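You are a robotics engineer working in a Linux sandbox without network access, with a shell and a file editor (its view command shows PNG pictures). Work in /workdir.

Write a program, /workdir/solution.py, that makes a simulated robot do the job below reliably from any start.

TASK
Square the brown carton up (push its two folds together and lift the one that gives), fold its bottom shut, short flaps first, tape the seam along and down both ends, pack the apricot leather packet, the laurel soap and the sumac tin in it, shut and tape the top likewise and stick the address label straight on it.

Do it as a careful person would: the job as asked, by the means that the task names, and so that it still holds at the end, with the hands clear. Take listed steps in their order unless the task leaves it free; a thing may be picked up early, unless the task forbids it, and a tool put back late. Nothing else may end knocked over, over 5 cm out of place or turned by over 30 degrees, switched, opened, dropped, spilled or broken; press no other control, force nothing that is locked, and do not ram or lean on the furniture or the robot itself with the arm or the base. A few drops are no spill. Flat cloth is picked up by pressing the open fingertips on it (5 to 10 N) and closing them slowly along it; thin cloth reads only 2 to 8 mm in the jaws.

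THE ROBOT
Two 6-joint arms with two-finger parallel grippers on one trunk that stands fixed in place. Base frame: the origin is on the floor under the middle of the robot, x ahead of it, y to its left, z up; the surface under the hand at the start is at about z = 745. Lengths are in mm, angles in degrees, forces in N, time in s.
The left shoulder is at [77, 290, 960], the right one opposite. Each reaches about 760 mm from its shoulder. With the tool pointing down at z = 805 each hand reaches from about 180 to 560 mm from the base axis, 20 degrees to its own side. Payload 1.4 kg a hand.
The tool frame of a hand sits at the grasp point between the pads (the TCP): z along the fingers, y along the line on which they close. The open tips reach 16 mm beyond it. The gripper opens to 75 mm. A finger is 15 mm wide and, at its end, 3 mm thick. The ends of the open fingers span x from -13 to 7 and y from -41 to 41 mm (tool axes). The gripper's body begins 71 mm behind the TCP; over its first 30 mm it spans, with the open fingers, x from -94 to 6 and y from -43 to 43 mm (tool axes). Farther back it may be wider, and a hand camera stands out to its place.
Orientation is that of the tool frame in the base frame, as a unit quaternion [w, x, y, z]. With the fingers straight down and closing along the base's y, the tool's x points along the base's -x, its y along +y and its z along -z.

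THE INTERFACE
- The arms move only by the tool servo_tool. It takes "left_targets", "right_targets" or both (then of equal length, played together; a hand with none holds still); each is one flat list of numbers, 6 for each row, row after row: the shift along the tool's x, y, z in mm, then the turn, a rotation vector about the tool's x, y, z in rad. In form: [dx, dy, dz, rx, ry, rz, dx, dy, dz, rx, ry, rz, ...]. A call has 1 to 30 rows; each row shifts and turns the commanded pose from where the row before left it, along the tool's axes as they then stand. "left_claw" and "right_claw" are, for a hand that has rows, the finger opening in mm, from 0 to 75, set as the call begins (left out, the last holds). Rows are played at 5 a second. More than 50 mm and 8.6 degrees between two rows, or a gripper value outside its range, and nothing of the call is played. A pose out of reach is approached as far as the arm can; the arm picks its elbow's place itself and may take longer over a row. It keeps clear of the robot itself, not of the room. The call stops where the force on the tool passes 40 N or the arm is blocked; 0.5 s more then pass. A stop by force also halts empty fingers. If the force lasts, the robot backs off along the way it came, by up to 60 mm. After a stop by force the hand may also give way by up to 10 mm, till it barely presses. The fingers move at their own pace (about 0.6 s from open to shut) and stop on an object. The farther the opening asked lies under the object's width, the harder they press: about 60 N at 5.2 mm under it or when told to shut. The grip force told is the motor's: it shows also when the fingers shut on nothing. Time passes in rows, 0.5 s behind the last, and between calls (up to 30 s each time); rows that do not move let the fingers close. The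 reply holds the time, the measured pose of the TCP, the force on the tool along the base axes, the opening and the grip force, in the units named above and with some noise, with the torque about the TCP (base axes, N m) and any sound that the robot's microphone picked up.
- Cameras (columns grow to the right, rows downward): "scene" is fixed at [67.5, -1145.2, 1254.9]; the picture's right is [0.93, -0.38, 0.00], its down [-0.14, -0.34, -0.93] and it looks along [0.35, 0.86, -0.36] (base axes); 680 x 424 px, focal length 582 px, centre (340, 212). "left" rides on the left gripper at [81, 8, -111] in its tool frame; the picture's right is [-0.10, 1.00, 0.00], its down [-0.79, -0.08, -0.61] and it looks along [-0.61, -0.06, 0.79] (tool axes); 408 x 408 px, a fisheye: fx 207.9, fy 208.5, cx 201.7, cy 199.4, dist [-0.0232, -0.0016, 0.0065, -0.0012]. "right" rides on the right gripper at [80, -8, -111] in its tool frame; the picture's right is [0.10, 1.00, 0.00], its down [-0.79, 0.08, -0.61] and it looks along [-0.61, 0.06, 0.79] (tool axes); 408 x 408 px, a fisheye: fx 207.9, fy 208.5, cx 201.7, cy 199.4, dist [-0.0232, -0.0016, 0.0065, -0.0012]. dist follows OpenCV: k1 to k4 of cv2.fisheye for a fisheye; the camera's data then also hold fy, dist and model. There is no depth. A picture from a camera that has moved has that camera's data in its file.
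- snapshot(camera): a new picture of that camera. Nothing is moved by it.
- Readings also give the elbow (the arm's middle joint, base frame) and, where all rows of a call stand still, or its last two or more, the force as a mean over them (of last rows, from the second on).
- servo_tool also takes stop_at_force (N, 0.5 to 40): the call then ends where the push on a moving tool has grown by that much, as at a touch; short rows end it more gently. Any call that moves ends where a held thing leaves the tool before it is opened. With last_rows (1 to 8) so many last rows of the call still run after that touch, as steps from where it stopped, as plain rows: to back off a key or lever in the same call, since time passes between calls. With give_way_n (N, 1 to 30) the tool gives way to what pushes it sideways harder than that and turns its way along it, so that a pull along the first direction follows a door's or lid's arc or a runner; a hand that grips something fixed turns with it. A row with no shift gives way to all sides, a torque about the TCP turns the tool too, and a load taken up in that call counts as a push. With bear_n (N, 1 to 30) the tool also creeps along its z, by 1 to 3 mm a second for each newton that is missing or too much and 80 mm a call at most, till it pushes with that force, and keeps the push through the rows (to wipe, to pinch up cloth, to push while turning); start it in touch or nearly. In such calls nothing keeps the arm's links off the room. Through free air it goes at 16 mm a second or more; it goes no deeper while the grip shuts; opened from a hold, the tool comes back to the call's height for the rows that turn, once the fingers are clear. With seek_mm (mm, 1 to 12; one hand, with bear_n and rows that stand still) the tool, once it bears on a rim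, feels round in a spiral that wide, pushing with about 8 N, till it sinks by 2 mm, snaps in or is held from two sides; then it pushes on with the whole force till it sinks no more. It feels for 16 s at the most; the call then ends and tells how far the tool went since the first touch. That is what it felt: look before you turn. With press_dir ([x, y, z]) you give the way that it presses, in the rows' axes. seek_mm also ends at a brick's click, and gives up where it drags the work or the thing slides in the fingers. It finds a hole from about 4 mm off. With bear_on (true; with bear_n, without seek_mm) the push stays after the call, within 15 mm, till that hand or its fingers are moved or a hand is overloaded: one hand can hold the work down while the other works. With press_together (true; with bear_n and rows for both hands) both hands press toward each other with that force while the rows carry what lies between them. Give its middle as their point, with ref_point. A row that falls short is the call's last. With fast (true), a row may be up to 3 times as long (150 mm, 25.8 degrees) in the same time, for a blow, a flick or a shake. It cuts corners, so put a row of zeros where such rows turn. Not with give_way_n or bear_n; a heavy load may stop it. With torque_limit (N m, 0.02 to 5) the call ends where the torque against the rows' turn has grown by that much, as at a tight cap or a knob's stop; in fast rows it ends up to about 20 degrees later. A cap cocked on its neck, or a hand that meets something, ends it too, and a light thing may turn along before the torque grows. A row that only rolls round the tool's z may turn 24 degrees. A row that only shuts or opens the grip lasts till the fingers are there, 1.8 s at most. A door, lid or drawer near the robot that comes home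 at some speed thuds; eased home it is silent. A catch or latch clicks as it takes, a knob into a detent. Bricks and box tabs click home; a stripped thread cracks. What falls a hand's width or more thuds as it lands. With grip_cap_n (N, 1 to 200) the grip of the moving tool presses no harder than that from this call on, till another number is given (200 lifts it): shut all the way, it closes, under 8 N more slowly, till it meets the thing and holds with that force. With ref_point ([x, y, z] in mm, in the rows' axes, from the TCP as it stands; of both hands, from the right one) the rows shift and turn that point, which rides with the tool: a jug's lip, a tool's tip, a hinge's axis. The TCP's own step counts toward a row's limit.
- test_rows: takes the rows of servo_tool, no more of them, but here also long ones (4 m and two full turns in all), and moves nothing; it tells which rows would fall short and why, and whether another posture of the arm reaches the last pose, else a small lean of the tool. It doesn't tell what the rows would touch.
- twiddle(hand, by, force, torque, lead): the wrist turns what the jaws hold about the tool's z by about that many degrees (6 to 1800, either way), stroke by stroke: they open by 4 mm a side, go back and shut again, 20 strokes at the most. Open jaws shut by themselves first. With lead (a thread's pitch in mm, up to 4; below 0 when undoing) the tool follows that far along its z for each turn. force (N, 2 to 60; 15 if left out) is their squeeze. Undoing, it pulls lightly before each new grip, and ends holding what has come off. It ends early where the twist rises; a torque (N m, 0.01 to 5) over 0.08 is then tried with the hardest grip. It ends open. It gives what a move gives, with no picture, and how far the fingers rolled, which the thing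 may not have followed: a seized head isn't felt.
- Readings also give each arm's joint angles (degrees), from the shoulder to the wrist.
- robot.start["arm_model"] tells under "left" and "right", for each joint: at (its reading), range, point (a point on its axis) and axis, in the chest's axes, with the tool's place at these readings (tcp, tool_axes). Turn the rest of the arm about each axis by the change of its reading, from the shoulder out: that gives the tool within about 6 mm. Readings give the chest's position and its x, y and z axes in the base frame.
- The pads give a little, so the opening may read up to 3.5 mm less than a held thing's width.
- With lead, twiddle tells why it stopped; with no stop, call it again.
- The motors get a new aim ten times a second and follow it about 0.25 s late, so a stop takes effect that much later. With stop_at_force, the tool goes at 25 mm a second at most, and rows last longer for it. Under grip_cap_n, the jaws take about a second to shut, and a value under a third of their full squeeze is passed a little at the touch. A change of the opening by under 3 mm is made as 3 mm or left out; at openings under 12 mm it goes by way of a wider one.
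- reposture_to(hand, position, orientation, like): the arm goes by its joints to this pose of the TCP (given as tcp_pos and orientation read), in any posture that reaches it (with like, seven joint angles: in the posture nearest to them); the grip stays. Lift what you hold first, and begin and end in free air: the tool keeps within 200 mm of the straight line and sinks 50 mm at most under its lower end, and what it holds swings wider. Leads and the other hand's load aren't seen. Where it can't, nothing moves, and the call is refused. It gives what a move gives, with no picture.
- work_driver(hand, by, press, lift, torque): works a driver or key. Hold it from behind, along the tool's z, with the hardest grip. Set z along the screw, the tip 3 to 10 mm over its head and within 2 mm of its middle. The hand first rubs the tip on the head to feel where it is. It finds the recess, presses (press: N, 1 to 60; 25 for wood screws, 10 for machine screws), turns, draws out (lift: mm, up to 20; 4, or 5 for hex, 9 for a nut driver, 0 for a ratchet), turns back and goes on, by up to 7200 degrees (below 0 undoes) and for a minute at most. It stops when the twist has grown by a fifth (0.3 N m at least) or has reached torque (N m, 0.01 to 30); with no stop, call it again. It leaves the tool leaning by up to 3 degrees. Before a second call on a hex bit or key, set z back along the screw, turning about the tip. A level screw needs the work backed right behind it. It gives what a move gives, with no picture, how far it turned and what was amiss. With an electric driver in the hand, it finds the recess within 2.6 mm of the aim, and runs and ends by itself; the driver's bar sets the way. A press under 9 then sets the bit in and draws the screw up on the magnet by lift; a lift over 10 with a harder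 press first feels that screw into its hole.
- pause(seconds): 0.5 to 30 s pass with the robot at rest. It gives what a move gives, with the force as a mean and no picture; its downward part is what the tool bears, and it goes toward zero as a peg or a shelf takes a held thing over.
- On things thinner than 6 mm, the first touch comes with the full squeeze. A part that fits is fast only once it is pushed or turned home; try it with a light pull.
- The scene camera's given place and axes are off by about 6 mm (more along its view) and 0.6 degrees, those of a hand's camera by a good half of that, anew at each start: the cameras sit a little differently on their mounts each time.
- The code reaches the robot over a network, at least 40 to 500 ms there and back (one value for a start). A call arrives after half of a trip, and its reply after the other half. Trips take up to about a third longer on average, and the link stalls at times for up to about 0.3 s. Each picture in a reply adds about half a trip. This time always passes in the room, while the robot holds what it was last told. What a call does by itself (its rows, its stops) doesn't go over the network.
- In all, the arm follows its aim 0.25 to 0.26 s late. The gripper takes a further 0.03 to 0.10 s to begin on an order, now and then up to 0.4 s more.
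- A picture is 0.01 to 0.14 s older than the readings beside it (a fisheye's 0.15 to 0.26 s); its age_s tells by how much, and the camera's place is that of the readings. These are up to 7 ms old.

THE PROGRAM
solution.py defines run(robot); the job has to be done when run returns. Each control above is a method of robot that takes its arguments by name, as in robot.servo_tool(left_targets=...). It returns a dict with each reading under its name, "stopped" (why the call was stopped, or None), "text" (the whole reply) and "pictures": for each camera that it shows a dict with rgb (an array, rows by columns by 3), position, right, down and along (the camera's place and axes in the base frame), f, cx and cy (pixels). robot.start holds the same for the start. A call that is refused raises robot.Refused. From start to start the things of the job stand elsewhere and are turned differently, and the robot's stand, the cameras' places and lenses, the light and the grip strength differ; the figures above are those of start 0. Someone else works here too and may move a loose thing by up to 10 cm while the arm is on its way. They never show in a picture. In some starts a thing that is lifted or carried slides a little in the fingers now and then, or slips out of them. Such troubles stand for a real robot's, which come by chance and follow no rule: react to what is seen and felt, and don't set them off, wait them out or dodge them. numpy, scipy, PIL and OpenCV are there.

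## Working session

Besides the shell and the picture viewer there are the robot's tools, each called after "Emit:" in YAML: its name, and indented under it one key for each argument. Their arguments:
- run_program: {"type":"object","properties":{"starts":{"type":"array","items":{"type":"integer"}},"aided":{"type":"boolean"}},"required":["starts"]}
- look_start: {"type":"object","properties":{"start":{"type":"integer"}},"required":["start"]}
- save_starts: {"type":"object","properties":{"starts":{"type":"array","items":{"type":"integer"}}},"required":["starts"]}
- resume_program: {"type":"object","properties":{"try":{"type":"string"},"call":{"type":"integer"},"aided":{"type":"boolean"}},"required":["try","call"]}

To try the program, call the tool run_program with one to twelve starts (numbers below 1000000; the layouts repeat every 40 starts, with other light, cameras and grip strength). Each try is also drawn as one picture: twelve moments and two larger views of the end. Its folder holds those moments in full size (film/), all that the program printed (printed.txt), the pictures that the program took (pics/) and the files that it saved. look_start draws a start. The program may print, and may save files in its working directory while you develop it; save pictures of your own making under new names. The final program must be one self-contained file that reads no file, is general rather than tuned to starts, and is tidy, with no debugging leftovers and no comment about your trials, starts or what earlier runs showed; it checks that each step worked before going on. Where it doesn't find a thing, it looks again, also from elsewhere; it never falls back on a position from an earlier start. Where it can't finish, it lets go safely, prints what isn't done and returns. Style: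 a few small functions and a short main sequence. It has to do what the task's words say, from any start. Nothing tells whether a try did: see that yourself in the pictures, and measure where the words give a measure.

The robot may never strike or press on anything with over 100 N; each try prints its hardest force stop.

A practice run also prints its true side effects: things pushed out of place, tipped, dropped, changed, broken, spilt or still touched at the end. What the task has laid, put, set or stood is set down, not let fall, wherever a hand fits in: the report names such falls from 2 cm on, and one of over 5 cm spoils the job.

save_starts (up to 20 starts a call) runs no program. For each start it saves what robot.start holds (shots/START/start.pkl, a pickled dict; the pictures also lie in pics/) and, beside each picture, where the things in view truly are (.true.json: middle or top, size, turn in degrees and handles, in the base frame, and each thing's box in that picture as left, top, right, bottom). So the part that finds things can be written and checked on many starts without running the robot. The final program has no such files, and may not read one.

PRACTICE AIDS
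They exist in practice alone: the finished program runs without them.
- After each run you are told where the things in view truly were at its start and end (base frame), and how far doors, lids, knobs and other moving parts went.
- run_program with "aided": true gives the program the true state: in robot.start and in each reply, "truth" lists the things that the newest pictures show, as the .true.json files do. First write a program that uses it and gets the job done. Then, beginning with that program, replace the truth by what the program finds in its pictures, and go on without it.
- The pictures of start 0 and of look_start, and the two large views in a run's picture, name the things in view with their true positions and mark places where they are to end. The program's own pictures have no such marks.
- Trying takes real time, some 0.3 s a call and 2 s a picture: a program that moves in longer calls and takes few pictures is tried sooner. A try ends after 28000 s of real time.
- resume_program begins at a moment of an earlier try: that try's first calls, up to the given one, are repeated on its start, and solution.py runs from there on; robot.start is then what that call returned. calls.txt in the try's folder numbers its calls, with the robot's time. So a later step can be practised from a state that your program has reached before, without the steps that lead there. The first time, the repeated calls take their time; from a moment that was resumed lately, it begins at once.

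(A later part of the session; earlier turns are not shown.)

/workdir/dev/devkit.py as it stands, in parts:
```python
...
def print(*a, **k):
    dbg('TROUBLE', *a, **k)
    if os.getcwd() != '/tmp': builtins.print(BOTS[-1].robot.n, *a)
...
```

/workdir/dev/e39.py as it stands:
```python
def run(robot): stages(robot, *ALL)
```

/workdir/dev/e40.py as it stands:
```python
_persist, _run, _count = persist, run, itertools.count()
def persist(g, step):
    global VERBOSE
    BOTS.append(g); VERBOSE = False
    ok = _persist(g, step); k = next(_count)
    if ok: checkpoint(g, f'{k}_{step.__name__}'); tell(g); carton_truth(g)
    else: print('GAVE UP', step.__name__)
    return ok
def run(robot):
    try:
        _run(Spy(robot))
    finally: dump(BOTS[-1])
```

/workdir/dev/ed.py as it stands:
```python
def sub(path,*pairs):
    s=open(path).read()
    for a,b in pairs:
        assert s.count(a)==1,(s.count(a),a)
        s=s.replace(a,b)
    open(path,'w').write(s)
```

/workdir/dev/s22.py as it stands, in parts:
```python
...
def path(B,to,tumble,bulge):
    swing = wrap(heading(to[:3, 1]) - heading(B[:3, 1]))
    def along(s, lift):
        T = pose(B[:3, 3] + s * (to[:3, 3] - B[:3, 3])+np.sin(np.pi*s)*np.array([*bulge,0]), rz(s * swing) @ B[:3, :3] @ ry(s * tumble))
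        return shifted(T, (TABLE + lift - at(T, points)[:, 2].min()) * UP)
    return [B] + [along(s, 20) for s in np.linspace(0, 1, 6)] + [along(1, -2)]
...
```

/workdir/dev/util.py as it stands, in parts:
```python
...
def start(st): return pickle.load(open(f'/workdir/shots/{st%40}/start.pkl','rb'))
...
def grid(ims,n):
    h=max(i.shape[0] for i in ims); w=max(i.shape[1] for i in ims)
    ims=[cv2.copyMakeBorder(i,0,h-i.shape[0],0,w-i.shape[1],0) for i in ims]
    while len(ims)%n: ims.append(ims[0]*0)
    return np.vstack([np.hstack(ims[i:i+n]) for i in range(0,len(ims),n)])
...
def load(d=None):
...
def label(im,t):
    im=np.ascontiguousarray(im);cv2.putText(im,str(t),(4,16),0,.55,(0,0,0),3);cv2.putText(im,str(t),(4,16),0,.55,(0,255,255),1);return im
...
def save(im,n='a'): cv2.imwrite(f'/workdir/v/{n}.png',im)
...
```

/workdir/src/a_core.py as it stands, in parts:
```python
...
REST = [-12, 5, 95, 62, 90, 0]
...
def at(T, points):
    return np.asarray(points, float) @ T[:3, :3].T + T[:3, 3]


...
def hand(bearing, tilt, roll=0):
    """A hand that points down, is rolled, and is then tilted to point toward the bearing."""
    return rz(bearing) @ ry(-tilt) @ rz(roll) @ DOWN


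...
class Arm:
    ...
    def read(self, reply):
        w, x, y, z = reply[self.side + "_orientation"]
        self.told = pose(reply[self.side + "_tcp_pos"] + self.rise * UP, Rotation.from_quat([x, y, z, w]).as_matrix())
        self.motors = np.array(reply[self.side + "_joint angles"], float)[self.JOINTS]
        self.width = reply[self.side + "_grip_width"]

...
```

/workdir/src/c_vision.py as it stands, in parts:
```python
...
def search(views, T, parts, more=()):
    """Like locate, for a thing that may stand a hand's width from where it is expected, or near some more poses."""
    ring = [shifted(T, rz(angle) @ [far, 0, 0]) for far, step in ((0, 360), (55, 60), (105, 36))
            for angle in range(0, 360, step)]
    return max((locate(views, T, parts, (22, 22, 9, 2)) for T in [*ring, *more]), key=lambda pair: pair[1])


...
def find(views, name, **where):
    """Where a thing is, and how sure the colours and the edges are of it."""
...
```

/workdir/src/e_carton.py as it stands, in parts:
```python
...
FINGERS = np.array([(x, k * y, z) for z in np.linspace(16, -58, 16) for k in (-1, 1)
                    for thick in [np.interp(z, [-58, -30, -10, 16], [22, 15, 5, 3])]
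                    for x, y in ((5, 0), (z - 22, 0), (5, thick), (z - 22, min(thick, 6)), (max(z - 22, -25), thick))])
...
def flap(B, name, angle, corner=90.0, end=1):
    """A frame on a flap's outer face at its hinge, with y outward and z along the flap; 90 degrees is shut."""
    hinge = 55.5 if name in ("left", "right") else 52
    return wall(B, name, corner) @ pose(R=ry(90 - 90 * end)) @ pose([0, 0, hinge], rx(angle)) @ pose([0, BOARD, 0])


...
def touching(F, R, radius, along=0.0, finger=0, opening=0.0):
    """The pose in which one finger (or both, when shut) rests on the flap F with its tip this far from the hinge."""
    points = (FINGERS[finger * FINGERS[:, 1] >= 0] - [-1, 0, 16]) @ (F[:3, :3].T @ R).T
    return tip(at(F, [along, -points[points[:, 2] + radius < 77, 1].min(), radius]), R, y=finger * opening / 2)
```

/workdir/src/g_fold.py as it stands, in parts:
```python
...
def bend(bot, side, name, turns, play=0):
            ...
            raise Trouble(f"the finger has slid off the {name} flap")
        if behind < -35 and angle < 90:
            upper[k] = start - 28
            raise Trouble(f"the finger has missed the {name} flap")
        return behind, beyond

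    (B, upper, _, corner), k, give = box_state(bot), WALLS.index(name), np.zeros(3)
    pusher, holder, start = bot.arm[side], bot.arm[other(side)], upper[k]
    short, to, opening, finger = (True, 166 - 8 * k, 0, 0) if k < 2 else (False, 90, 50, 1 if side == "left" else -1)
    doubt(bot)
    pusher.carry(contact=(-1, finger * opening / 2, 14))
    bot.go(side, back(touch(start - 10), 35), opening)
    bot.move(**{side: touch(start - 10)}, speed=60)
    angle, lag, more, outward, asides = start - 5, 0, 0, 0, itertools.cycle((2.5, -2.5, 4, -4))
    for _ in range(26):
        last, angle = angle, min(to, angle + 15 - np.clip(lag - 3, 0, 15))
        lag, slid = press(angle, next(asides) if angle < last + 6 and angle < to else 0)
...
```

```bash
cd /workdir && sed -n '/checkpoint 6_/,/checkpoint 8_/p;/checkpoint 11_/,/GAVE/p' runs/093_start1022/dev.txt | cut -c1-260 | grep -v "^\(soap\|tin\|packet\)" | head -70; echo; sed -n '/checkpoint 6_/,/checkpoint 8_/p' runs/089_start181/dev.txt | cut -c1-260
```

```text
checkpoint 6_stand_up at call 154
154  l [ 326.   14. 1099.] e[ 0.  2. -5.] a1 P[-0.9  0.1  1.5] w40 r [ 303. -126. 1102.] e[-0. -1. -2.] a0 P[ 0.   0.2 -0.1] w0
     B91 Bb-29 C[ 401 -150  876]y12t90 Ft1 L89 R89
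11:-2/-5 26:-13/-7 41:1/-8 56:1/-3 71:-10/3 86:-1/1 101:-5/-1 116:-1/-2 131:-0/-4 146:-1/-4 161:3/8 166:1/6 166:-2/3 178 free l [461. -63. 873.] e[-3.  0. -4.] a0 P[ 0.3 -0.1 -0.2] w3 r [427. -74. 974.] e[-0. -1. -2.] a0 P[-0.3 -0.1  1.2] w0
     B92 C[ 395 -150  877]y13t90 Ft0 L88 Lb3 R88 Rb99
13:6/-9 25:-0/-7 40:1/-8 55:-2/-10 70:-2/-7 85:-1/-6 100:-4/-3 115:-4/1 130:-0/7 145:-4/4 158:1/3 158:-0/3 205 free l [301. -83. 878.] e[-3. -1. -3.] a1 P[0.3 1.2 1.2] w3 r [329. -79. 980.] e[-1.  0.  1.] a0 P[ 0.1 -0.  -0.2] w0
     B93 Bb-27 C[ 389 -152  876]y12t90 Ft1 L87 Lb99 R87
box [0.464, 0.418, 0.442]
checkpoint 7_fold_short at call 218
218  l [ 320.   12. 1108.] e[-1.  2.  4.] a1 P[ 0.6 -0.3 -1. ] w34 r [ 296. -128. 1104.] e[-1. -0. -0.] a0 P[ 0.4  0.3 -0.4] w0
10:3/-4 24:3/-4 39:3/-5 54:-5/-6 69:-4/-7 84:-5/-9 90:-0/-9 90:-0/-9 239 free l [378. -92. 938.] e[ 0.  1. -2.] a0 P[-0.  -0.6 -0.6] w3 r [ 369. -105. 1026.] e[-1. -1. -0.] a0 P[-0.4 -0.3  0.9] w50
     B92 Bb-25 Bt2 C[ 390 -150  876]y12t90 Fb53 Ft-0 L88 Lb94 R88
-14:-10/5 1:-19/6 16:-11/4 31:-4/0 46:-1/-2 61:-1/-5 76:4/-6 90:12/-10 90:11/-9 90:12/-8 262 free l [ 367.  -55. 1026.] e[-1.  1. -0.] a0 P[-0.1  0.1  0.3] w50 r [ 398. -160.  922.] e[ 2. -7. -1.] a2 P[-0.6  1.8 -0.2] w70
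     Bb45 C[ 391 -159  876]y12t90 Ft6
box [0.429, 0.326, 0.37]
checkpoint 8_fold_long at call 272
checkpoint 11_set_upright at call 411
411  l [ 366.   10. 1034.] e[0. 2. 1.] a0 P[-1.   0.2  0.9] w34 r [ 343. -121. 1034.] e[-2. -1.  1.] a0 P[ 0.6  0.5 -0.6] w67
     Bt0 C[ 453 -145  802]y-166t90 Rb97
428 gripped l [483. 364. 767.] e[-3. -0. -3.] a1 P[ 0.1 -0.2  2.3] w50 r [ 379. -369. 1002.] e[-1. -1.  0.] a0 P[ 0.4  0.2 -0.8] w67
     acket[492 355 760]y135t0
433 in l [439. -99. 783.] e[ 0.  2. -2.] a1 P[ 0.2 -1.1 -1.3] w50 r [ 379. -369. 1002.] e[-1. -1.  0.] a0 P[ 0.4  0.2 -0.8] w67
     Lb92 acket[ 445 -105  775]y-166t18
451 gripped l [ 379.  368. 1000.] e[-1.  0. -2.] a0 P[-0.3 -0.1  1.5] w61 r [ 314. -380.  771.] e[-4. -1.  1.] a1 P[ 0.3  0.3 -0.2] w46
      soap[ 312 -378  766]y-92t0 Rb90 acket[ 445 -106  762]y-166t0 c tin[ 480 -363  763]y-99t0 e gun[ 423 -487  779]y-10t0
455 in l [ 379.  368. 1000.] e[-1.  1. -2.] a0 P[-0.3 -0.1  1.5] w61 r [422. -41. 789.] e[3. 0. 5.] a1 P[-0.4  0.3 -0.9] w46
      soap[426 -43 785]y-166t14 Lb90
477 gripped l [ 379.  369. 1000.] e[-1.  1. -2.] a0 P[-0.3 -0.2  1.5] w61 r [ 479. -357.  771.] e[ 5. -1.  4.] a1 P[ 0.6 -0.1 -1.6] w53
      soap[434 -35 767]y-163t4 c tin[ 480 -362  763]y-99t0
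481 in l [ 379.  369. 1000.] e[-1.  1. -2.] a0 P[-0.3 -0.2  1.5] w61 r [479. -25. 783.] e[2. 1. 1.] a1 P[-0.3 -0.3 -0.1] w53
      soap[429 -36 767]y-164t4 Lt-1 c tin[484 -26 774]y-59t13
box [0.484]
checkpoint 12_pack at call 496
496  l [ 379.  368. 1000.] e[-1. -0. -2.] a0 P[-0.4 -0.   1.4] w61 r [ 340. -120. 1028.] e[-1. -1. -2.] a0 P[0.1 0.1 0.1] w60
      soap[428 -36 767]y-165t4 C[ 453 -144  802]y-166t90 acket[ 445 -105  762]y-166t0 c tin[485 -22 765]y-59t0
10:8/1 20:21/-5 20:20/-4 20:20/-5 20:18/-2 20:20/-1 20:18/-1 20:20/-1 20:19/-1 20:19/-0 20:18/-0 20:19/0 20:18/1 20:20/1 20:18/1 21:19/1 21:18/1 21:21/1 21:19/2 21:19/1 21:19/2 21:20/1 21:19/2 21:19/2 21:18/3 21:20/2 TROUBLE fold_short: the far flap does not f
['fold_short', 'bend']
531 trouble l [512. -73. 905.] e[-14. -15.  -8.] a3 P[11.  -1.4 -2. ] w3 r [539. -58. 921.] e[13.  0.  9.] a3 P[-11.3   1.1  -1.7] w0
      soap[411 -50 766]y-167t4 B92 C[ 432 -160  802]y-169t90 Lt2 Rt3 acket[ 426 -120  762]y-169t0 aflet[798 -47 878]y-98t0 c tin[470 -39 765]y-62t0
box [0.48, 0.47]
11:11/2 18:19/-2 18:17/-2 19:19/-4 19:17/-3 20:20/-2 20:18/-2 20:19/-0 20:18/0 20:20/-1 20:19/-0 20:19/0 20:18/0 20:20/1 20:19/1 20:19/2 20:18/1 21:20/0 21:19/1 21:19/1 21:18/1 21:20/1 21:19/3 21:19/2 21:18/2 21:20/2 TROUBLE fold_short: the far flap does not f
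['fold_short', 'bend']
582 trouble l [530. -64. 904.] e[-15. -14.  -8.] a3 P[10.9 -1.3 -1.9] w3 r [557. -49. 920.] e[12.  1.  8.] a3 P[-10.5   1.1  -2. ] w0
      soap[430 -47 766]y-166t4 C[ 452 -156  802]y-167t90 L88 R88 Rt2 acket[ 446 -117  762]y-168t0 c tin[489 -35 765]y-61t0
box [0.492, 0.482]
centre [466.7 -56.6 799.5] 17.279298907376162 [20, -81, 20, 20, -77]
box [0.481]
10:10/2 18:20/-1 18:19/-1 18:19/-2 18:18/-1 18:19/-1 18:18/-1 19:19/-1 19:18/-0 19:20/0 19:19/0 19:19/1 19:18/1 19:19/1 19:18/1 19:19/1 19:17/1 20:20/1 20:18/1 20:19/1 20:18/1 20:19/1 20:18/1 20:20/1 20:19/2 20:20/2 TROUBLE fold_short: the far flap does not fo
['fold_short', 'bend']
652 trouble l [524. -75. 904.] e[-15. -16.  -6.] a3 P[12.  -2.  -2.7] w3 r [552. -59. 920.] e[13.  0.  9.] a3 P[-9.9  1.7 -2.6] w0
      soap[422 -53 766]y-167t4 Bt1 C[ 442 -162  803]y-168t90 acket[ 438 -123  762]y-169t0 c tin[482 -42 765]y-62t0
box [0.474, 0.464, 0.474, 0.464]
centre [461.4 -62.9 799.6] 15.137286529711128 [20, -82, 20, 20, -81]
box [0.475, 0.472]
10:8/4 20:22/-4 20:20/-2 20:21/-3 20:20/-1 20:20/2 20:20/2 20:20/2 20:19/3 20:20/3 20:18/3 20:19/3 20:18/3 20:19/4 20:17/4 21:20/4 21:19/4 21:21/4 21:20/4 21:21/4 21:19/4 21:20/4 21:19/5 21:20/4 21:19/4 21:20/4 TROUBLE fold_short: the far flap does not fold
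['fold_short', 'bend']
722 trouble l [522. -74. 908.] e[-13. -16.  -3.] a3 P[13.8 -2.8 -4. ] w3 r [548. -58. 922.] e[13. -1. 11.] a3 P[-11.3   1.2  -1.7] w0
      soap[423 -55 766]y-166t4 C[ 443 -165  803]y-168t90 acket[ 440 -125  763]y-168t0 c tin[485 -44 765]y-62t0
TROUBLE GAVE UP fold_short

checkpoint 6_stand_up at call 253
253  l [ 325.   13. 1101.] e[-1.  1. -3.] a1 P[ 0.1 -0.1  0.2] w40 r [ 304. -125. 1106.] e[ 0. -0.  1.] a0 P[ 1.3  1.8 -3. ] w0
     B91 Bb-27 C[ 418 -149  876]y13t90 L89 R89
10:-2/-5 25:-16/-8 40:-1/-9 55:5/-8 68:-12/11 83:-9/8 98:-7/7 113:-3/5 128:-0/3 143:2/-1 158:2/-2 166:-4/-8 166:-4/-7 276 free l [474. -69. 877.] e[ 1. -1. -1.] a0 P[ 0.5 -0.3 -0.5] w2 r [437. -77. 976.] e[ 0.  0. -1.] a0 P[-0.1 -0.   0.1] w0
     C[ 417 -149  877]y14t90 Lb2 Rb101
13:1/-7 28:2/-6 43:3/-11 58:0/-12 73:-2/-10 88:-3/-9 103:-4/-5 118:-2/1 133:-1/6 148:-1/5 158:-4/4 158:-4/4 303 free l [308. -87. 881.] e[-1. -0. -1.] a1 P[0.1 0.4 0.2] w2 r [337. -84. 980.] e[ 1. -0. -1.] a0 P[ 0.1  0.3 -0.9] w0
     B93 Bb-26 C[ 412 -151  876]y13t90 L87 Lb101 R87
box [0.465, 0.403, 0.435]
checkpoint 7_fold_short at call 317
317  l [ 324.    8. 1110.] e[-1.  2.  4.] a0 P[ 1.3 -1.  -2.2] w34 r [ 303. -131. 1105.] e[ 2. -0. -0.] a1 P[ 0.7  1.3 -2.2] w0
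11:3/-4 26:5/-5 39:2/-5 54:1/-5 69:-4/-6 84:-6/-8 90:-1/-8 90:-1/-8 337 free l [389. -95. 939.] e[ 1.  2. -1.] a0 P[-0.1 -0.6 -0.5] w2 r [ 379. -108. 1028.] e[-1. -0.  1.] a0 P[ 0.5  0.8 -1. ] w50
     B92 Bt1 C[ 414 -149  876]y13t90 Fb53 L88 Lb96 R88
-16:-11/5 -1:-23/8 14:-12/3 29:-5/1 44:-1/-1 59:-2/-2 74:4/-3 88:13/-6 90:14/-6 90:14/-5 90:13/-4 90:13/-4 90:14/-3 90:14/-3 90:14/-3 90:14/-3 90:14/-3 90:14/-3 90:14/-3 90:14/-3 90:14/-3 90:14/-3 90:14/-2 90:14/-3 90:14/-3 90:14/-3 TROUBLE fold_long: the left
['fold_long', 'bend']
373 trouble l [390. -71. 955.] e[-3. -1. 14.] a1 P[  3.7  -7.5 -13.8] w49 r [ 413. -173.  919.] e[  7. -15.  -5.] a4 P[-1.7  7.4 -0. ] w70
     Bb76 Bt0 C[ 419 -166  872]y14t86 Fb55 Ft17
box [0.41, 0.349, 0.364, 0.409, 0.284, 0.327]
box [0.413, 0.412]
checkpoint 8_fold_long at call 399
```

```bash
cd /workdir/dev && cat > s43.py <<'E'
from util import *
import re
for p in sorted(glob.glob('/workdir/runs/09[013]_*')+glob.glob('/workdir/runs/08[789]_*')):
    if not os.path.exists(p+'/dev.txt'): continue
    t=open(p+'/dev.txt').read()
    m=re.search(r'checkpoint (\d+)_pack',t)
    if not m: continue
    i=m.start(); last=lambda k:re.findall(rf' {k}(-?\d+)\b',t[:i])[-1]
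    u=pickle.load(open(f'{p}/ck_{m.group(1)}_pack.pkl','rb'))['known']['upper']
    j=t.find('_fold_short'); l=re.findall(r'\n(-\d+:.*?) (?:\d+ free|TROUBLE)',t[j:])[0].split()
    Cs=re.findall(r' C\[\s*\d+\s+(-?\d+)',t[t.find('_stand_up'):t.find('_fold_long')])
    print(p.split('/')[-1].replace('_start',' '),'Ft',last('Ft'),'Bt',last('Bt'),u.round().astype(int),' '.join(re.search(r'\n(\d+:\S+ \S+ \S+)',t[i:]).group(1).split()),'|',len(l),l[-1],int(Cs[-1])-int(Cs[-2]))
E
python3 s43.py
```

```text
087 129 Ft 1 Bt 1 [0 2 3 4] 10:-3/-3 25:-16/-9 40:-1/-8 | 9 90:1/-6 -2
087 131 Ft 1 Bt 0 [1 1 1 3] 11:-2/-5 26:-17/-10 41:-1/-9 | 9 90:-1/-9 -3
087 141 Ft 1 Bt 2 [-1  1  2  3] 9:-4/-5 24:-18/-12 39:-1/-7 | 9 90:0/-11 -3
087 146 Ft 1 Bt -0 [0 1 3 3] 10:-3/-4 25:-16/-9 40:-2/-5 | 9 90:-3/-5 -1
087 157 Ft 1 Bt 1 [1 2 2 4] 11:-0/-3 26:-14/-9 41:1/-6 | 9 90:-2/-7 -5
087 17 Ft 1 Bt 0 [0 2 1 4] 10:-3/-4 25:-15/-11 40:-0/-6 | 10 90:-2/-9 -8
087 22 Ft 1 Bt 1 [1 9 2 1] 11:-26/-16 26:-51/-10 41:-49/3 | 10 90:0/-11 -6
087 24 Ft 1 Bt 2 [-2  2  4  2] 8:-5/-3 23:-18/-10 38:-3/-10 | 9 90:-2/-11 0
087 80 Ft 1 Bt 0 [0 1 1 5] 10:-4/-4 25:-17/-9 40:-2/-9 | 9 90:-3/-8 -6
087 88 Ft 1 Bt 0 [-1  2  2  3] 9:-5/-4 24:-16/-10 39:-1/-7 | 9 90:-1/-12 -8
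087 92 Ft 1 Bt 1 [3 1 5 3] 13:-3/-5 28:-16/-9 43:-3/-3 | 10 90:-1/-12 -8Traceback (most recent call last):
  File "/workdir/dev/s43.py", line 12, in <module>
    print(p.split('/')[-1].replace('_start',' '),'Ft',last('Ft'),'Bt',last('Bt'),u.round().astype(int),' '.join(re.search(r'\n(\d+:\S+ \S+ \S+)',t[i:]).group(1).split()),'|',len(l),l[-1],int(Cs[-1])-int(Cs[-2]))
                                                                                                                ^^^^^^^^^^^^^^^^^^^^^^^^^^^^^^^^^^^^^^^^^^^^^
AttributeError: 'NoneType' object has no attribute 'group'
```

```bash
cd /workdir/dev && sed -i "s/' '.join(re.search(r'\\\\n(\\\\d+:\\\\S+ \\\\S+ \\\\S+)',t\[i:\]).group(1).split()),//" s43.py && python3 s43.py | awk '{printf "%s ;; ", $0} NR%2==0 {print ""}'
```

```text
087 129 Ft 1 Bt 1 [0 2 3 4] | 9 90:1/-6 -2 ;; 087 131 Ft 1 Bt 0 [1 1 1 3] | 9 90:-1/-9 -3 ;; 
087 141 Ft 1 Bt 2 [-1  1  2  3] | 9 90:0/-11 -3 ;; 087 146 Ft 1 Bt -0 [0 1 3 3] | 9 90:-3/-5 -1 ;; 
087 157 Ft 1 Bt 1 [1 2 2 4] | 9 90:-2/-7 -5 ;; 087 17 Ft 1 Bt 0 [0 2 1 4] | 10 90:-2/-9 -8 ;; 
087 22 Ft 1 Bt 1 [1 9 2 1] | 10 90:0/-11 -6 ;; 087 24 Ft 1 Bt 2 [-2  2  4  2] | 9 90:-2/-11 0 ;; 
087 80 Ft 1 Bt 0 [0 1 1 5] | 9 90:-3/-8 -6 ;; 087 88 Ft 1 Bt 0 [-1  2  2  3] | 9 90:-1/-12 -8 ;; 
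087 92 Ft 1 Bt 1 [3 1 5 3] | 10 90:-1/-12 -8 ;; 088 119 Ft 1 Bt -1 [-6  7 -3  4] | 9 90:-0/-8 -1 ;; 
088 195 Ft -0 Bt 0 [-7 10  2  2] | 10 90:-2/-8 -6 ;; 088 25 Ft 1 Bt 0 [-8  6  1  4] | 9 90:-1/-7 -6 ;; 
088 28 Ft 1 Bt 0 [-8  3  1  4] | 10 90:-2/-8 -3 ;; 088 29 Ft 1 Bt 0 [-5  8  2  5] | 9 90:-4/-11 -6 ;; 
088 30 Ft 1 Bt 0 [-6  1  2  5] | 9 90:-5/-5 -7 ;; 088 32 Ft 1 Bt 0 [-4  9  5  3] | 9 90:-1/-5 -4 ;; 
088 34 Ft 1 Bt 0 [-4  8  1  5] | 9 90:-2/-6 -3 ;; 088 36 Ft 1 Bt 0 [-3  8  3  1] | 10 90:-1/-11 -2 ;; 
088 43 Ft 1 Bt 0 [-5  7  3  5] | 9 90:11/-4 -8 ;; 088 47 Ft 1 Bt 0 [-8  1  2  0] | 10 90:0/-14 -3 ;; 
088 62 Ft 1 Bt 0 [-8  3  2  3] | 9 90:-2/-7 -3 ;; 089 159 Ft 1 Bt 0 [0 3 2 4] | 10 90:0/-13 -7 ;; 
089 181 Ft 6 Bt 0 [-1  3  3  8] | 26 90:14/-3 -17 ;; 089 235 Ft 1 Bt 2 [-1  3  3  2] | 9 90:-3/-7 -2 ;; 
089 65 Ft 1 Bt 1 [0 3 5 3] | 9 90:12/-6 -10 ;; 089 68 Ft 1 Bt 2 [-1  4  5  3] | 10 90:-2/-8 -4 ;; 
089 69 Ft 1 Bt 2 [1 5 3 5] | 9 90:-2/-10 -7 ;; 089 70 Ft 1 Bt -0 [-1  3  1  5] | 9 90:-3/-9 -7 ;; 
089 72 Ft 1 Bt 1 [2 2 1 5] | 10 90:-1/-8 -9 ;; 089 74 Ft 1 Bt 0 [2 4 1 5] | 9 90:-2/-8 -4 ;; 
089 76 Ft 1 Bt 1 [-3  4  1  3] | 10 90:0/-8 -5 ;; 089 83 Ft 1 Bt 1 [1 4 2 5] | 9 90:-3/-7 -3 ;; 
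089 87 Ft 1 Bt 1 [-1  3  3  3] | 10 90:1/-9 1 ;; 090 105 Ft 1 Bt -1 [-1  2  1  1] | 9 90:-1/-6 -2 ;; 
090 113 Ft 1 Bt -1 [2 4 1 4] | 9 90:-1/-7 -1 ;; 090 120 Ft 1 Bt -0 [0 3 1 5] | 9 90:-2/-6 -5 ;; 
090 121 Ft 1 Bt -0 [1 2 2 4] | 9 90:-1/-6 -4 ;; 090 132 Ft 1 Bt -0 [ 2  4 -1  8] | 9 90:-3/-3 -1 ;; 
090 169 Ft 1 Bt 0 [1 2 1 5] | 9 90:-1/-7 -3 ;; 090 171 Ft 1 Bt -0 [-1  4  4  3] | 9 90:-0/-9 -3 ;; 
090 186 Ft 1 Bt -0 [0 1 3 3] | 9 90:-2/-7 -3 ;; 090 197 Ft 1 Bt -0 [0 4 1 3] | 10 90:-2/-8 -4 ;; 
090 221 Ft 1 Bt 1 [-1  3  3  2] | 9 90:-0/-9 -4 ;; 090 86 Ft 1 Bt 1 [-2  3  3  3] | 9 90:-1/-12 -5 ;; 
091 118 Ft 1 Bt 1 [2 2 3 3] | 9 90:-2/-9 -5 ;; 091 130 Ft 1 Bt 1 [3 5 3 2] | 9 90:-4/-9 -3 ;; 
091 168 Ft 1 Bt 1 [0 4 3 3] | 9 90:-3/-8 -5 ;; 091 261 Ft 1 Bt 1 [-1  2  2  2] | 9 90:1/-13 -5 ;; 
091 42 Ft 1 Bt 1 [1 3 4 5] | 9 90:-0/-6 -2 ;; 091 44 Ft 1 Bt 1 [-1  4  2  2] | 10 90:2/-9 -4 ;; 
091 45 Ft 1 Bt 1 [-1  3  3  3] | 10 90:0/-11 -3 ;; 091 56 Ft 1 Bt 1 [1 4 3 3] | 9 90:-3/-14 -7 ;; 
091 58 Ft 1 Bt -0 [3 5 4 5] | 10 90:-1/-8 -9 ;; 091 59 Ft 1 Bt 1 [2 4 4 5] | 9 90:-3/-6 -5 ;; 
091 67 Ft 1 Bt 1 [-1  3  3  3] | 10 90:0/-11 -5 ;; 091 93 Ft 1 Bt 1 [1 2 4 4] | 9 90:-1/-7 -3 ;; 
093 1012 Ft 1 Bt 1 [3 3 1 5] | 10 90:-3/-9 -4 ;; 093 1013 Ft 1 Bt -0 [1 3 1 3] | 10 90:-1/-7 -4 ;; 
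093 1014 Ft 1 Bt 1 [-2  3  4  1] | 10 90:-1/-8 -1 ;; 093 1015 Ft 1 Bt -1 [1 4 2 4] | 10 90:-1/-7 -3 ;; 
093 1016 Ft 1 Bt 1 [1 3 3 4] | 9 90:-3/-5 -4 ;; 093 1020 Ft 1 Bt 0 [-1  3  4  4] | 9 90:-3/-7 -3 ;; 
093 1022 Ft 6 Bt 0 [0 3 2 8] | 10 90:12/-8 -9 ;; 093 1023 Ft 1 Bt 1 [-2  3  1  3] | 9 90:-1/-11 -5 ;; 
093 1024 Ft 1 Bt 1 [-2  4  4  3] | 9 90:-2/-10 -5 ;; 093 1035 Ft 1 Bt 1 [-1  3  3  2] | 9 90:-3/-10 -5 ;; 
093 1039 Ft 1 Bt 1 [0 4 2 4] | 9 90:2/-5 -5 ;; 
```

```bash
cd /workdir/dev && cat > s43.py <<'E'
from util import *
import matplotlib; matplotlib.use('Agg')
E
python3 s43.py 2>&1 | tail -1; cat > s43.py <<'E'
from util import *
B=np.eye(4)
def draw(angle,turns,opening,radius=56):
    im=np.full((400,520,3),255,np.uint8); P=lambda p:np.int32(np.c_[260-2.2*p[...,1].ravel(),400-2.2*(p[...,2].ravel()-30)])
    R=hand(*turns); T=touching(flap(B,'left',angle),R,radius,0,1,opening)
    for n,a in (('left',angle),('right',53)):
        cv2.polylines(im,[P(at(flap(B,n,a),[[0,0,0],[0,0,75],[0,-3.6,75],[0,-3.6,0]]))],True,(0,80,160),1)
    for k,c in ((1,(0,0,255)),(-1,(255,0,0))):
        pts=FINGERS[k*FINGERS[:,1]>=0]+[0,k*opening/2,0]
        cv2.polylines(im,[cv2.convexHull(P(at(T,pts)))],True,c,1)
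    return label(im,f'{angle} {turns} {opening}')
if __name__=='__main__':
    save(grid([draw(a,(-55,40,52),50) for a in (30,45,60,70,78,90)],3))
E
python3 s43.py
```

```text
ModuleNotFoundError: No module named 'matplotlib'
```

View /workdir/v/a.png

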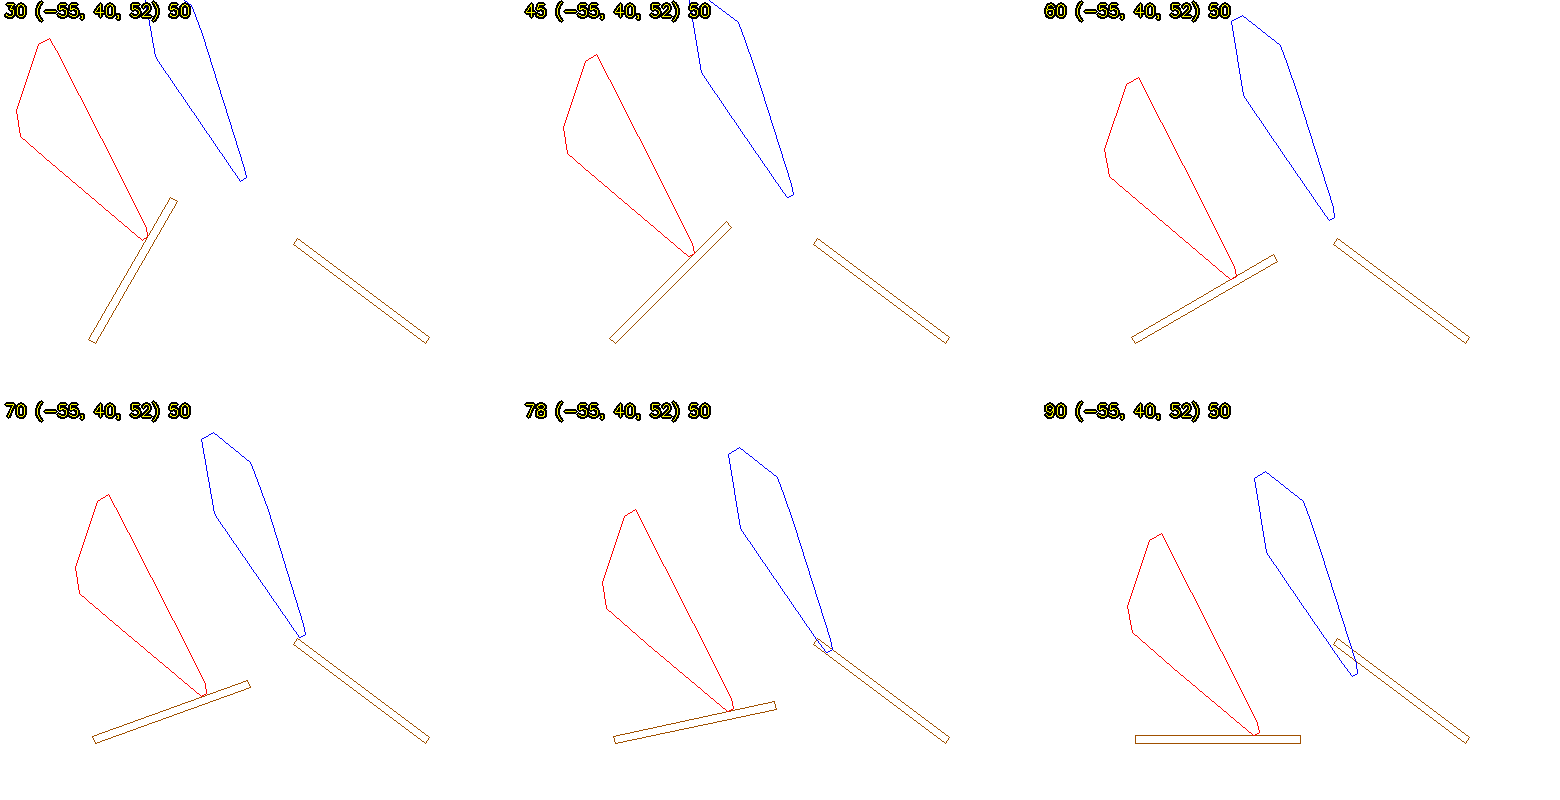

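```bash
cd /workdir/dev && python3 - <<'E'
from ed import sub
sub('../src/g_fold.py',('(False, 90, 50, 1 if','(False, 90, 32, 1 if'))
from s43 import *
save(grid([draw(a,(-55,40,52),32) for a in (-38,-10,20,60,78,90)],3))
E
cat go.sh dryall.sh mk.sh
```

```text
#!/bin/bash
# go.sh exp.py start : build + dry run
cd /workdir; rm -f v/a.png; dev/mk.sh $1; python3 dev/dry.py ${2:-14} > /tmp/dry.txt 2>&1; grep -E "DRY|TROUBLE" /tmp/dry.txt | cut -c1-160 | head -${3:-14}; grep -A40 Traceback /tmp/dry.txt | grep -v '\^\^' | tail -9 | cut -c1-200; echo built
#!/bin/bash
# dryall.sh exp.py starts... : dry runs, worst line per (function, kind)
cd /workdir; dev/mk.sh $1; shift
echo "$@" | tr ' ' '\n' | OMP_NUM_THREADS=1 OPENBLAS_NUM_THREADS=1 xargs -P2 -I{} sh -c 'python3 dev/dry.py {} > /tmp/dry_{}.txt 2>&1'
python3 - "$@" <<'P'
import sys,re
for st in sys.argv[1:]:
    t=open(f'/tmp/dry_{st}.txt').read(); W={}
    for m in re.finditer(r'DRY: (\w+) \d+ (room \w+ \w+|body \w+ \w+|table \w+ \w+|arms \S+|short \w+) (.*)',t):
        if re.match(r'room \w+ (packet|soap|tin|gun)',m[2]) and m[1] in ('pick','grip_gun','lay_gun'): continue
        v=re.match(r'-?\d+',m[3]); k=m[1]+':'+m[2].replace('right','R').replace('left','L').replace('room ','').replace(' ','.')
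        W[k]=min(W.get(k,99),int(v[0])) if v else ''
    tr=re.findall(r'TROUBLE.*',t)+(t.strip().split('\n')[-3:] if 'Traceback' in t else [])
    print(st,*[f'{k}{v}' for k,v in W.items()],*[x.replace("'","")[:170] for x in tr])
P
#!/bin/bash
# mk.sh exp.py : solution.py = src + devkit + experiment
cd /workdir; cat src/[a-y]_*.py dev/devkit.py dev/all.py "$@" > solution.py
```

View /workdir/v/a.png

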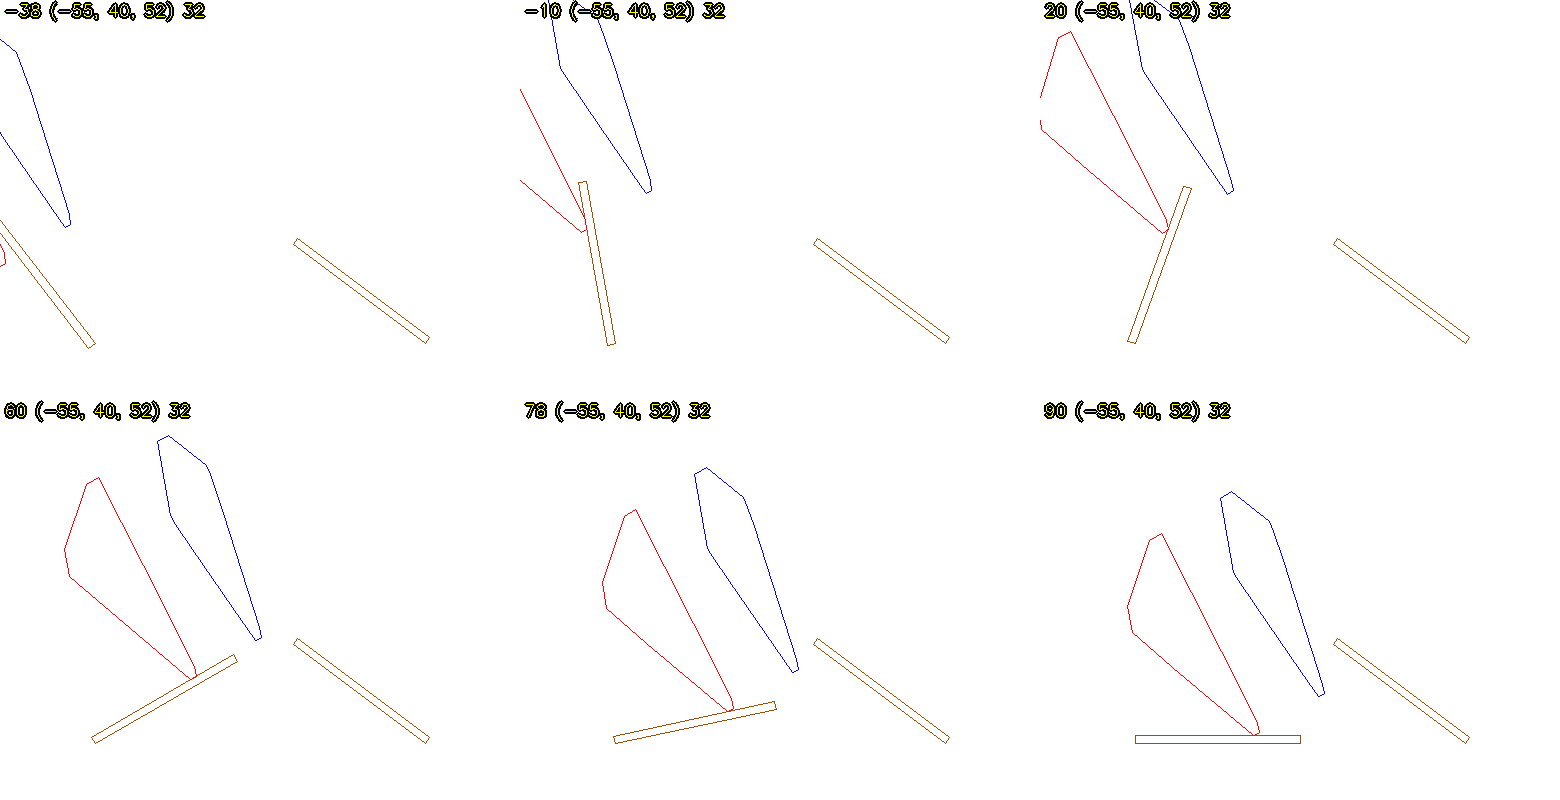

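```bash
cd /workdir && sed -i 's/(False, 90, 32, 1 if/(False, 90, 34, 1 if/' src/g_fold.py && dev/dryall.sh dev/e39.py 14 9 17 22 && dev/mk.sh dev/e40.py
```

```text
14
9 drag_tray:R.gun-23 let_go:R.gun-24
17
22
```

Emit:
run_program:
  starts: [1017,1022,1023,181,65,43,1041,1049,1051,1073,1077,1066]
  aided: true

```text
start 1017: the program ran to its end; ended at 1833 s after 781 calls; force stops 0; side effects: none; picture: runs/094_start1017/film.png
truly, at the start (base frame, mm): apricot leather packet middle [475.0, 269.0, 760.0], turned -79.0 degrees; brown carton inside top [413.0, 11.0, 823.0], turned -114.0 degrees; laurel soap middle [357.0, -364.0, 766.0], turned -89.0 degrees; sumac tin middle [457.0, -367.0, 763.0], turned -93.0 degrees; address label middle [611.0, 296.0, 825.0], turned -79.0 degrees; brown carton back bottom flap middle [311.0, -107.0, 756.0], turned to 0.0 degrees (shut 90.0, open 0.0); brown carton right bottom flap middle [301.0, -141.0, 749.0], turned to -0.0 degrees (shut 90.0, open 0.0); brown carton back wall middle [397.0, -146.0, 756.0], turned to 178.0 degrees (shut 90.0, open 0.0); brown carton right wall middle [383.0, -178.0, 749.0], turned to 2.0 degrees (shut 90.0, open 0.0); brown carton left bottom flap middle [391.0, 60.0, 753.0], turned to 0.0 degrees (shut 90.0, open 0.0); brown carton front bottom flap middle [373.0, 29.0, 747.0], turned to 0.0 degrees (shut 90.0, open 0.0); brown carton back top flap middle [483.0, -184.0, 756.0], turned to 0.0 degrees (shut 90.0, open 0.0); brown carton right top flap middle [465.0, -215.0, 749.0], turned to -0.0 degrees (shut 90.0, open 0.0); brown carton left wall middle [473.0, 23.0, 753.0], turned to 2.0 degrees (shut 90.0, open 0.0); brown carton front top flap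 middle [544.0, -47.0, 747.0], turned to 0.0 degrees (shut 90.0, open 0.0); brown carton left top flap middle [555.0, -14.0, 753.0], turned to 0.0 degrees (shut 90.0, open 0.0)
truly, at the end (base frame, mm): brown carton middle [438.0, -148.0, 802.0], turned -164.0 degrees; address label middle [403.0, -38.0, 860.0], turned -74.0 degrees; red tape gun middle [412.0, -494.0, 779.0], turned -3.0 degrees; tape gun tray middle [419.0, -451.0, 751.0], turned -93.0 degrees; balcony door left sash middle [589.0, 541.0, 1107.0], slid to 0.0 (shut 0.0, open 600.0); brown carton front top flap middle [427.0, -111.0, 858.0], turned to 90.5 degrees (shut 90.0, open 0.0); label tray middle [568.0, 287.0, 751.0], turned -79.0 degrees; brown carton right top flap middle [342.0, -95.0, 849.0], turned to 97.8 degrees (shut 90.0, open 0.0); brown carton right wall middle [306.0, -107.0, 802.0], turned to 87.5 degrees (shut 90.0, open 0.0); label feeder middle [643.0, 302.0, 787.0], turned -79.0 degrees; brown carton back top flap middle [399.0, -39.0, 858.0], turned to 90.5 degrees (shut 90.0, open 0.0); brown carton front bottom flap middle [427.0, -111.0, 747.0], turned to 90.0 degrees (shut 90.0, open 0.0); brown carton left top flap middle [485.0, -55.0, 847.0], turned to 100.4 degrees (shut 90.0, open 0.0); brown carton back wall middle [389.0, -2.0, 802.0], turned to 92.5 degrees (shut 90.0, open 0.0); brown carton left wall middle [521.0, -43.0, 802.0], turned to 87.5 degrees (shut 90.0, open 0.0)
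truly, parts that move: brown carton back bottom flap turns from 90 (shut) to 0 (open) degrees: 0 at the start, -58.8 to 90.6 on the way, 90 at the end; brown carton right bottom flap turns from 90 (shut) to 0 (open) degrees: -0 at the start, -0 to 161.7 on the way, 90 at the end; brown carton back wall turns from 90 (shut) to 0 (open) degrees: 178 at the start, 45 to 178 on the way, 92.5 at the end; brown carton right wall turns from 90 (shut) to 0 (open) degrees: 2 at the start, 2 to 135 on the way, 87.5 at the end; brown carton left bottom flap turns from 90 (shut) to 0 (open) degrees: 0 at the start, 0 to 155.7 on the way, 89.7 at the end; brown carton front bottom flap turns from 90 (shut) to 0 (open) degrees: 0 at the start, 0 to 90.5 on the way, 90 at the end; brown carton back top flap turns from 90 (shut) to 0 (open) degrees: 0 at the start, -7.8 to 90.5 on the way, 90.5 at the end; brown carton right top flap turns from 90 (shut) to 0 (open) degrees: -0 at the start, -0 to 160.7 on the way, 97.8 at the end
781 Done.

start 1022: the program ran to its end; ended at 1292 s after 578 calls; force stops 0; side effects: none; picture: runs/094_start1022/film.png
truly, at the start (base frame, mm): apricot leather packet middle [494.0, 357.0, 760.0], turned 135.0 degrees; brown carton inside top [423.0, -32.0, 823.0], turned -96.0 degrees; laurel soap middle [380.0, -350.0, 766.0], turned -95.0 degrees; sumac tin middle [479.0, -363.0, 763.0], turned -99.0 degrees; address label middle [395.0, 260.0, 825.0], turned 135.0 degrees; brown carton back bottom flap middle [363.0, -176.0, 756.0], turned to 0.0 degrees (shut 90.0, open 0.0); brown carton right bottom flap middle [363.0, -212.0, 749.0], turned to -0.0 degrees (shut 90.0, open 0.0); brown carton left bottom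 flap middle [387.0, 7.0, 753.0], turned to 0.0 degrees (shut 90.0, open 0.0); label feeder middle [372.0, 237.0, 787.0], turned 135.0 degrees; brown carton front bottom flap middle [379.0, -27.0, 747.0], turned to 0.0 degrees (shut 90.0, open 0.0); brown carton back wall middle [456.0, -186.0, 756.0], turned to 178.0 degrees (shut 90.0, open 0.0); brown carton right wall middle [452.0, -222.0, 749.0], turned to 2.0 degrees (shut 90.0, open 0.0); brown carton left wall middle [476.0, -3.0, 753.0], turned to 2.0 degrees (shut 90.0, open 0.0); brown carton back top flap middle [549.0, -197.0, 756.0], turned to 0.0 degrees (shut 90.0, open 0.0); brown carton right top flap middle [542.0, -231.0, 749.0], turned to -0.0 degrees (shut 90.0, open 0.0); label tray middle [426.0, 290.0, 751.0], turned 135.0 degrees
truly, at the end (base frame, mm): brown carton middle [456.0, -147.0, 802.0], turned -166.0 degrees; laurel soap middle [380.0, -350.0, 766.0], turned -95.0 degrees; sumac tin middle [479.0, -363.0, 763.0], turned -99.0 degrees; address label middle [395.0, 260.0, 825.0], turned 135.0 degrees; label feeder middle [372.0, 237.0, 787.0], turned 135.0 degrees; brown carton front top flap middle [456.0, -146.0, 896.0], turned to 1.0 degrees (shut 90.0, open 0.0); red tape gun middle [423.0, -489.0, 779.0], turned -10.0 degrees; label tray middle [426.0, 290.0, 751.0], turned 135.0 degrees; tape gun tray middle [432.0, -442.0, 751.0], turned -99.0 degrees; balcony door left sash middle [589.0, 541.0, 1107.0], slid to 0.0 (shut 0.0, open 600.0); brown carton right top flap middle [326.0, -101.0, 892.0], turned to 1.2 degrees (shut 90.0, open 0.0); brown carton right wall middle [326.0, -101.0, 802.0], turned to 87.4 degrees (shut 90.0, open 0.0); brown carton right bottom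 flap middle [362.0, -90.0, 751.0], turned to 90.1 degrees (shut 90.0, open 0.0); brown carton left top flap middle [542.0, -46.0, 892.0], turned to 0.1 degrees (shut 90.0, open 0.0); brown carton back top flap middle [412.0, -1.0, 896.0], turned to 1.4 degrees (shut 90.0, open 0.0); brown carton left wall middle [542.0, -46.0, 802.0], turned to 87.4 degrees (shut 90.0, open 0.0)
truly, parts that move: brown carton back bottom flap turns from 90 (shut) to 0 (open) degrees: 0 at the start, -61.2 to 90.5 on the way, 90.4 at the end; brown carton right bottom flap turns from 90 (shut) to 0 (open) degrees: -0 at the start, -0 to 161.3 on the way, 90.1 at the end; brown carton left bottom flap turns from 90 (shut) to 0 (open) degrees: 0 at the start, 0 to 153.5 on the way, 90.1 at the end; brown carton front bottom flap turns from 90 (shut) to 0 (open) degrees: 0 at the start, 0 to 90.4 on the way, 90.3 at the end; brown carton back wall turns from 90 (shut) to 0 (open) degrees: 178 at the start, 45 to 178 on the way, 92.6 at the end; brown carton right wall turns from 90 (shut) to 0 (open) degrees: 2 at the start, 2 to 135 on the way, 87.4 at the end; brown carton left wall turns from 90 (shut) to 0 (open) degrees: 2 at the start, 2 to 135 on the way, 87.4 at the end; brown carton back top flap turns from 90 (shut) to 0 (open) degrees: 0 at the start, -1.6 to 2.8 on the way, 1.4 at the end
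449 pack: the packet is not to be seen
484 pack: the packet is not to be seen
520 pack: the packet is not to be seen
555 pack: the packet is not to be seen
564 GAVE UP pack
578 Not done: packing it; folding its top shut; taping its top; sticking the label on

start 1023: the program ran to its end; ended at 2095 s after 874 calls; force stops 0; side effects: none; picture: runs/094_start1023/film.png
truly, at the start (base frame, mm): apricot leather packet middle [514.0, 251.0, 760.0], turned 94.0 degrees; brown carton inside top [400.0, -35.0, 823.0], turned -118.0 degrees; laurel soap middle [350.0, -377.0, 766.0], turned -94.0 degrees; sumac tin middle [450.0, -388.0, 763.0], turned -98.0 degrees; address label middle [376.0, 242.0, 825.0], turned 94.0 degrees; brown carton back bottom flap middle [291.0, -148.0, 756.0], turned to 0.0 degrees (shut 90.0, open 0.0); brown carton right bottom flap middle [278.0, -181.0, 749.0], turned to -0.0 degrees (shut 90.0, open 0.0); brown carton back wall middle [374.0, -191.0, 756.0], turned to 178.0 degrees (shut 90.0, open 0.0); brown carton right wall middle [358.0, -223.0, 749.0], turned to 2.0 degrees (shut 90.0, open 0.0); brown carton left bottom flap middle [380.0, 14.0, 753.0], turned to 0.0 degrees (shut 90.0, open 0.0); brown carton front bottom flap middle [360.0, -15.0, 747.0], turned to 0.0 degrees (shut 90.0, open 0.0); label feeder middle [343.0, 240.0, 787.0], turned 94.0 degrees; brown carton back top flap middle [457.0, -235.0, 756.0], turned to 0.0 degrees (shut 90.0, open 0.0); brown carton right top flap middle [437.0, -264.0, 749.0], turned to -0.0 degrees (shut 90.0, open 0.0); brown carton left wall middle [460.0, -27.0, 753.0], turned to 2.0 degrees (shut 90.0, open 0.0); brown carton front top flap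 middle [527.0, -102.0, 747.0], turned to 0.0 degrees (shut 90.0, open 0.0)
truly, at the end (base frame, mm): brown carton middle [479.0, -130.0, 802.0], turned -168.0 degrees; address label middle [450.0, -18.0, 860.0], turned 104.0 degrees; label feeder middle [343.0, 240.0, 787.0], turned 94.0 degrees; red tape gun middle [398.0, -517.0, 779.0], turned -6.0 degrees; tape gun tray middle [402.0, -469.0, 751.0], turned -97.0 degrees; label tray middle [419.0, 245.0, 751.0], turned 94.0 degrees; balcony door left sash middle [589.0, 541.0, 1107.0], slid to 0.0 (shut 0.0, open 600.0); brown carton front top flap middle [471.0, -93.0, 858.0], turned to 90.4 degrees (shut 90.0, open 0.0); brown carton right top flap middle [387.0, -70.0, 850.0], turned to 96.9 degrees (shut 90.0, open 0.0); brown carton right wall middle [350.0, -79.0, 802.0], turned to 87.5 degrees (shut 90.0, open 0.0); brown carton back top flap middle [448.0, -19.0, 858.0], turned to 90.5 degrees (shut 90.0, open 0.0); brown carton left top flap middle [532.0, -42.0, 848.0], turned to 98.7 degrees (shut 90.0, open 0.0); brown carton back wall middle [440.0, 19.0, 802.0], turned to 92.5 degrees (shut 90.0, open 0.0); carton leaflet middle [726.0, -189.0, 878.0], turned -87.0 degrees; brown carton left wall middle [569.0, -32.0, 802.0], turned to 87.5 degrees (shut 90.0, open 0.0)
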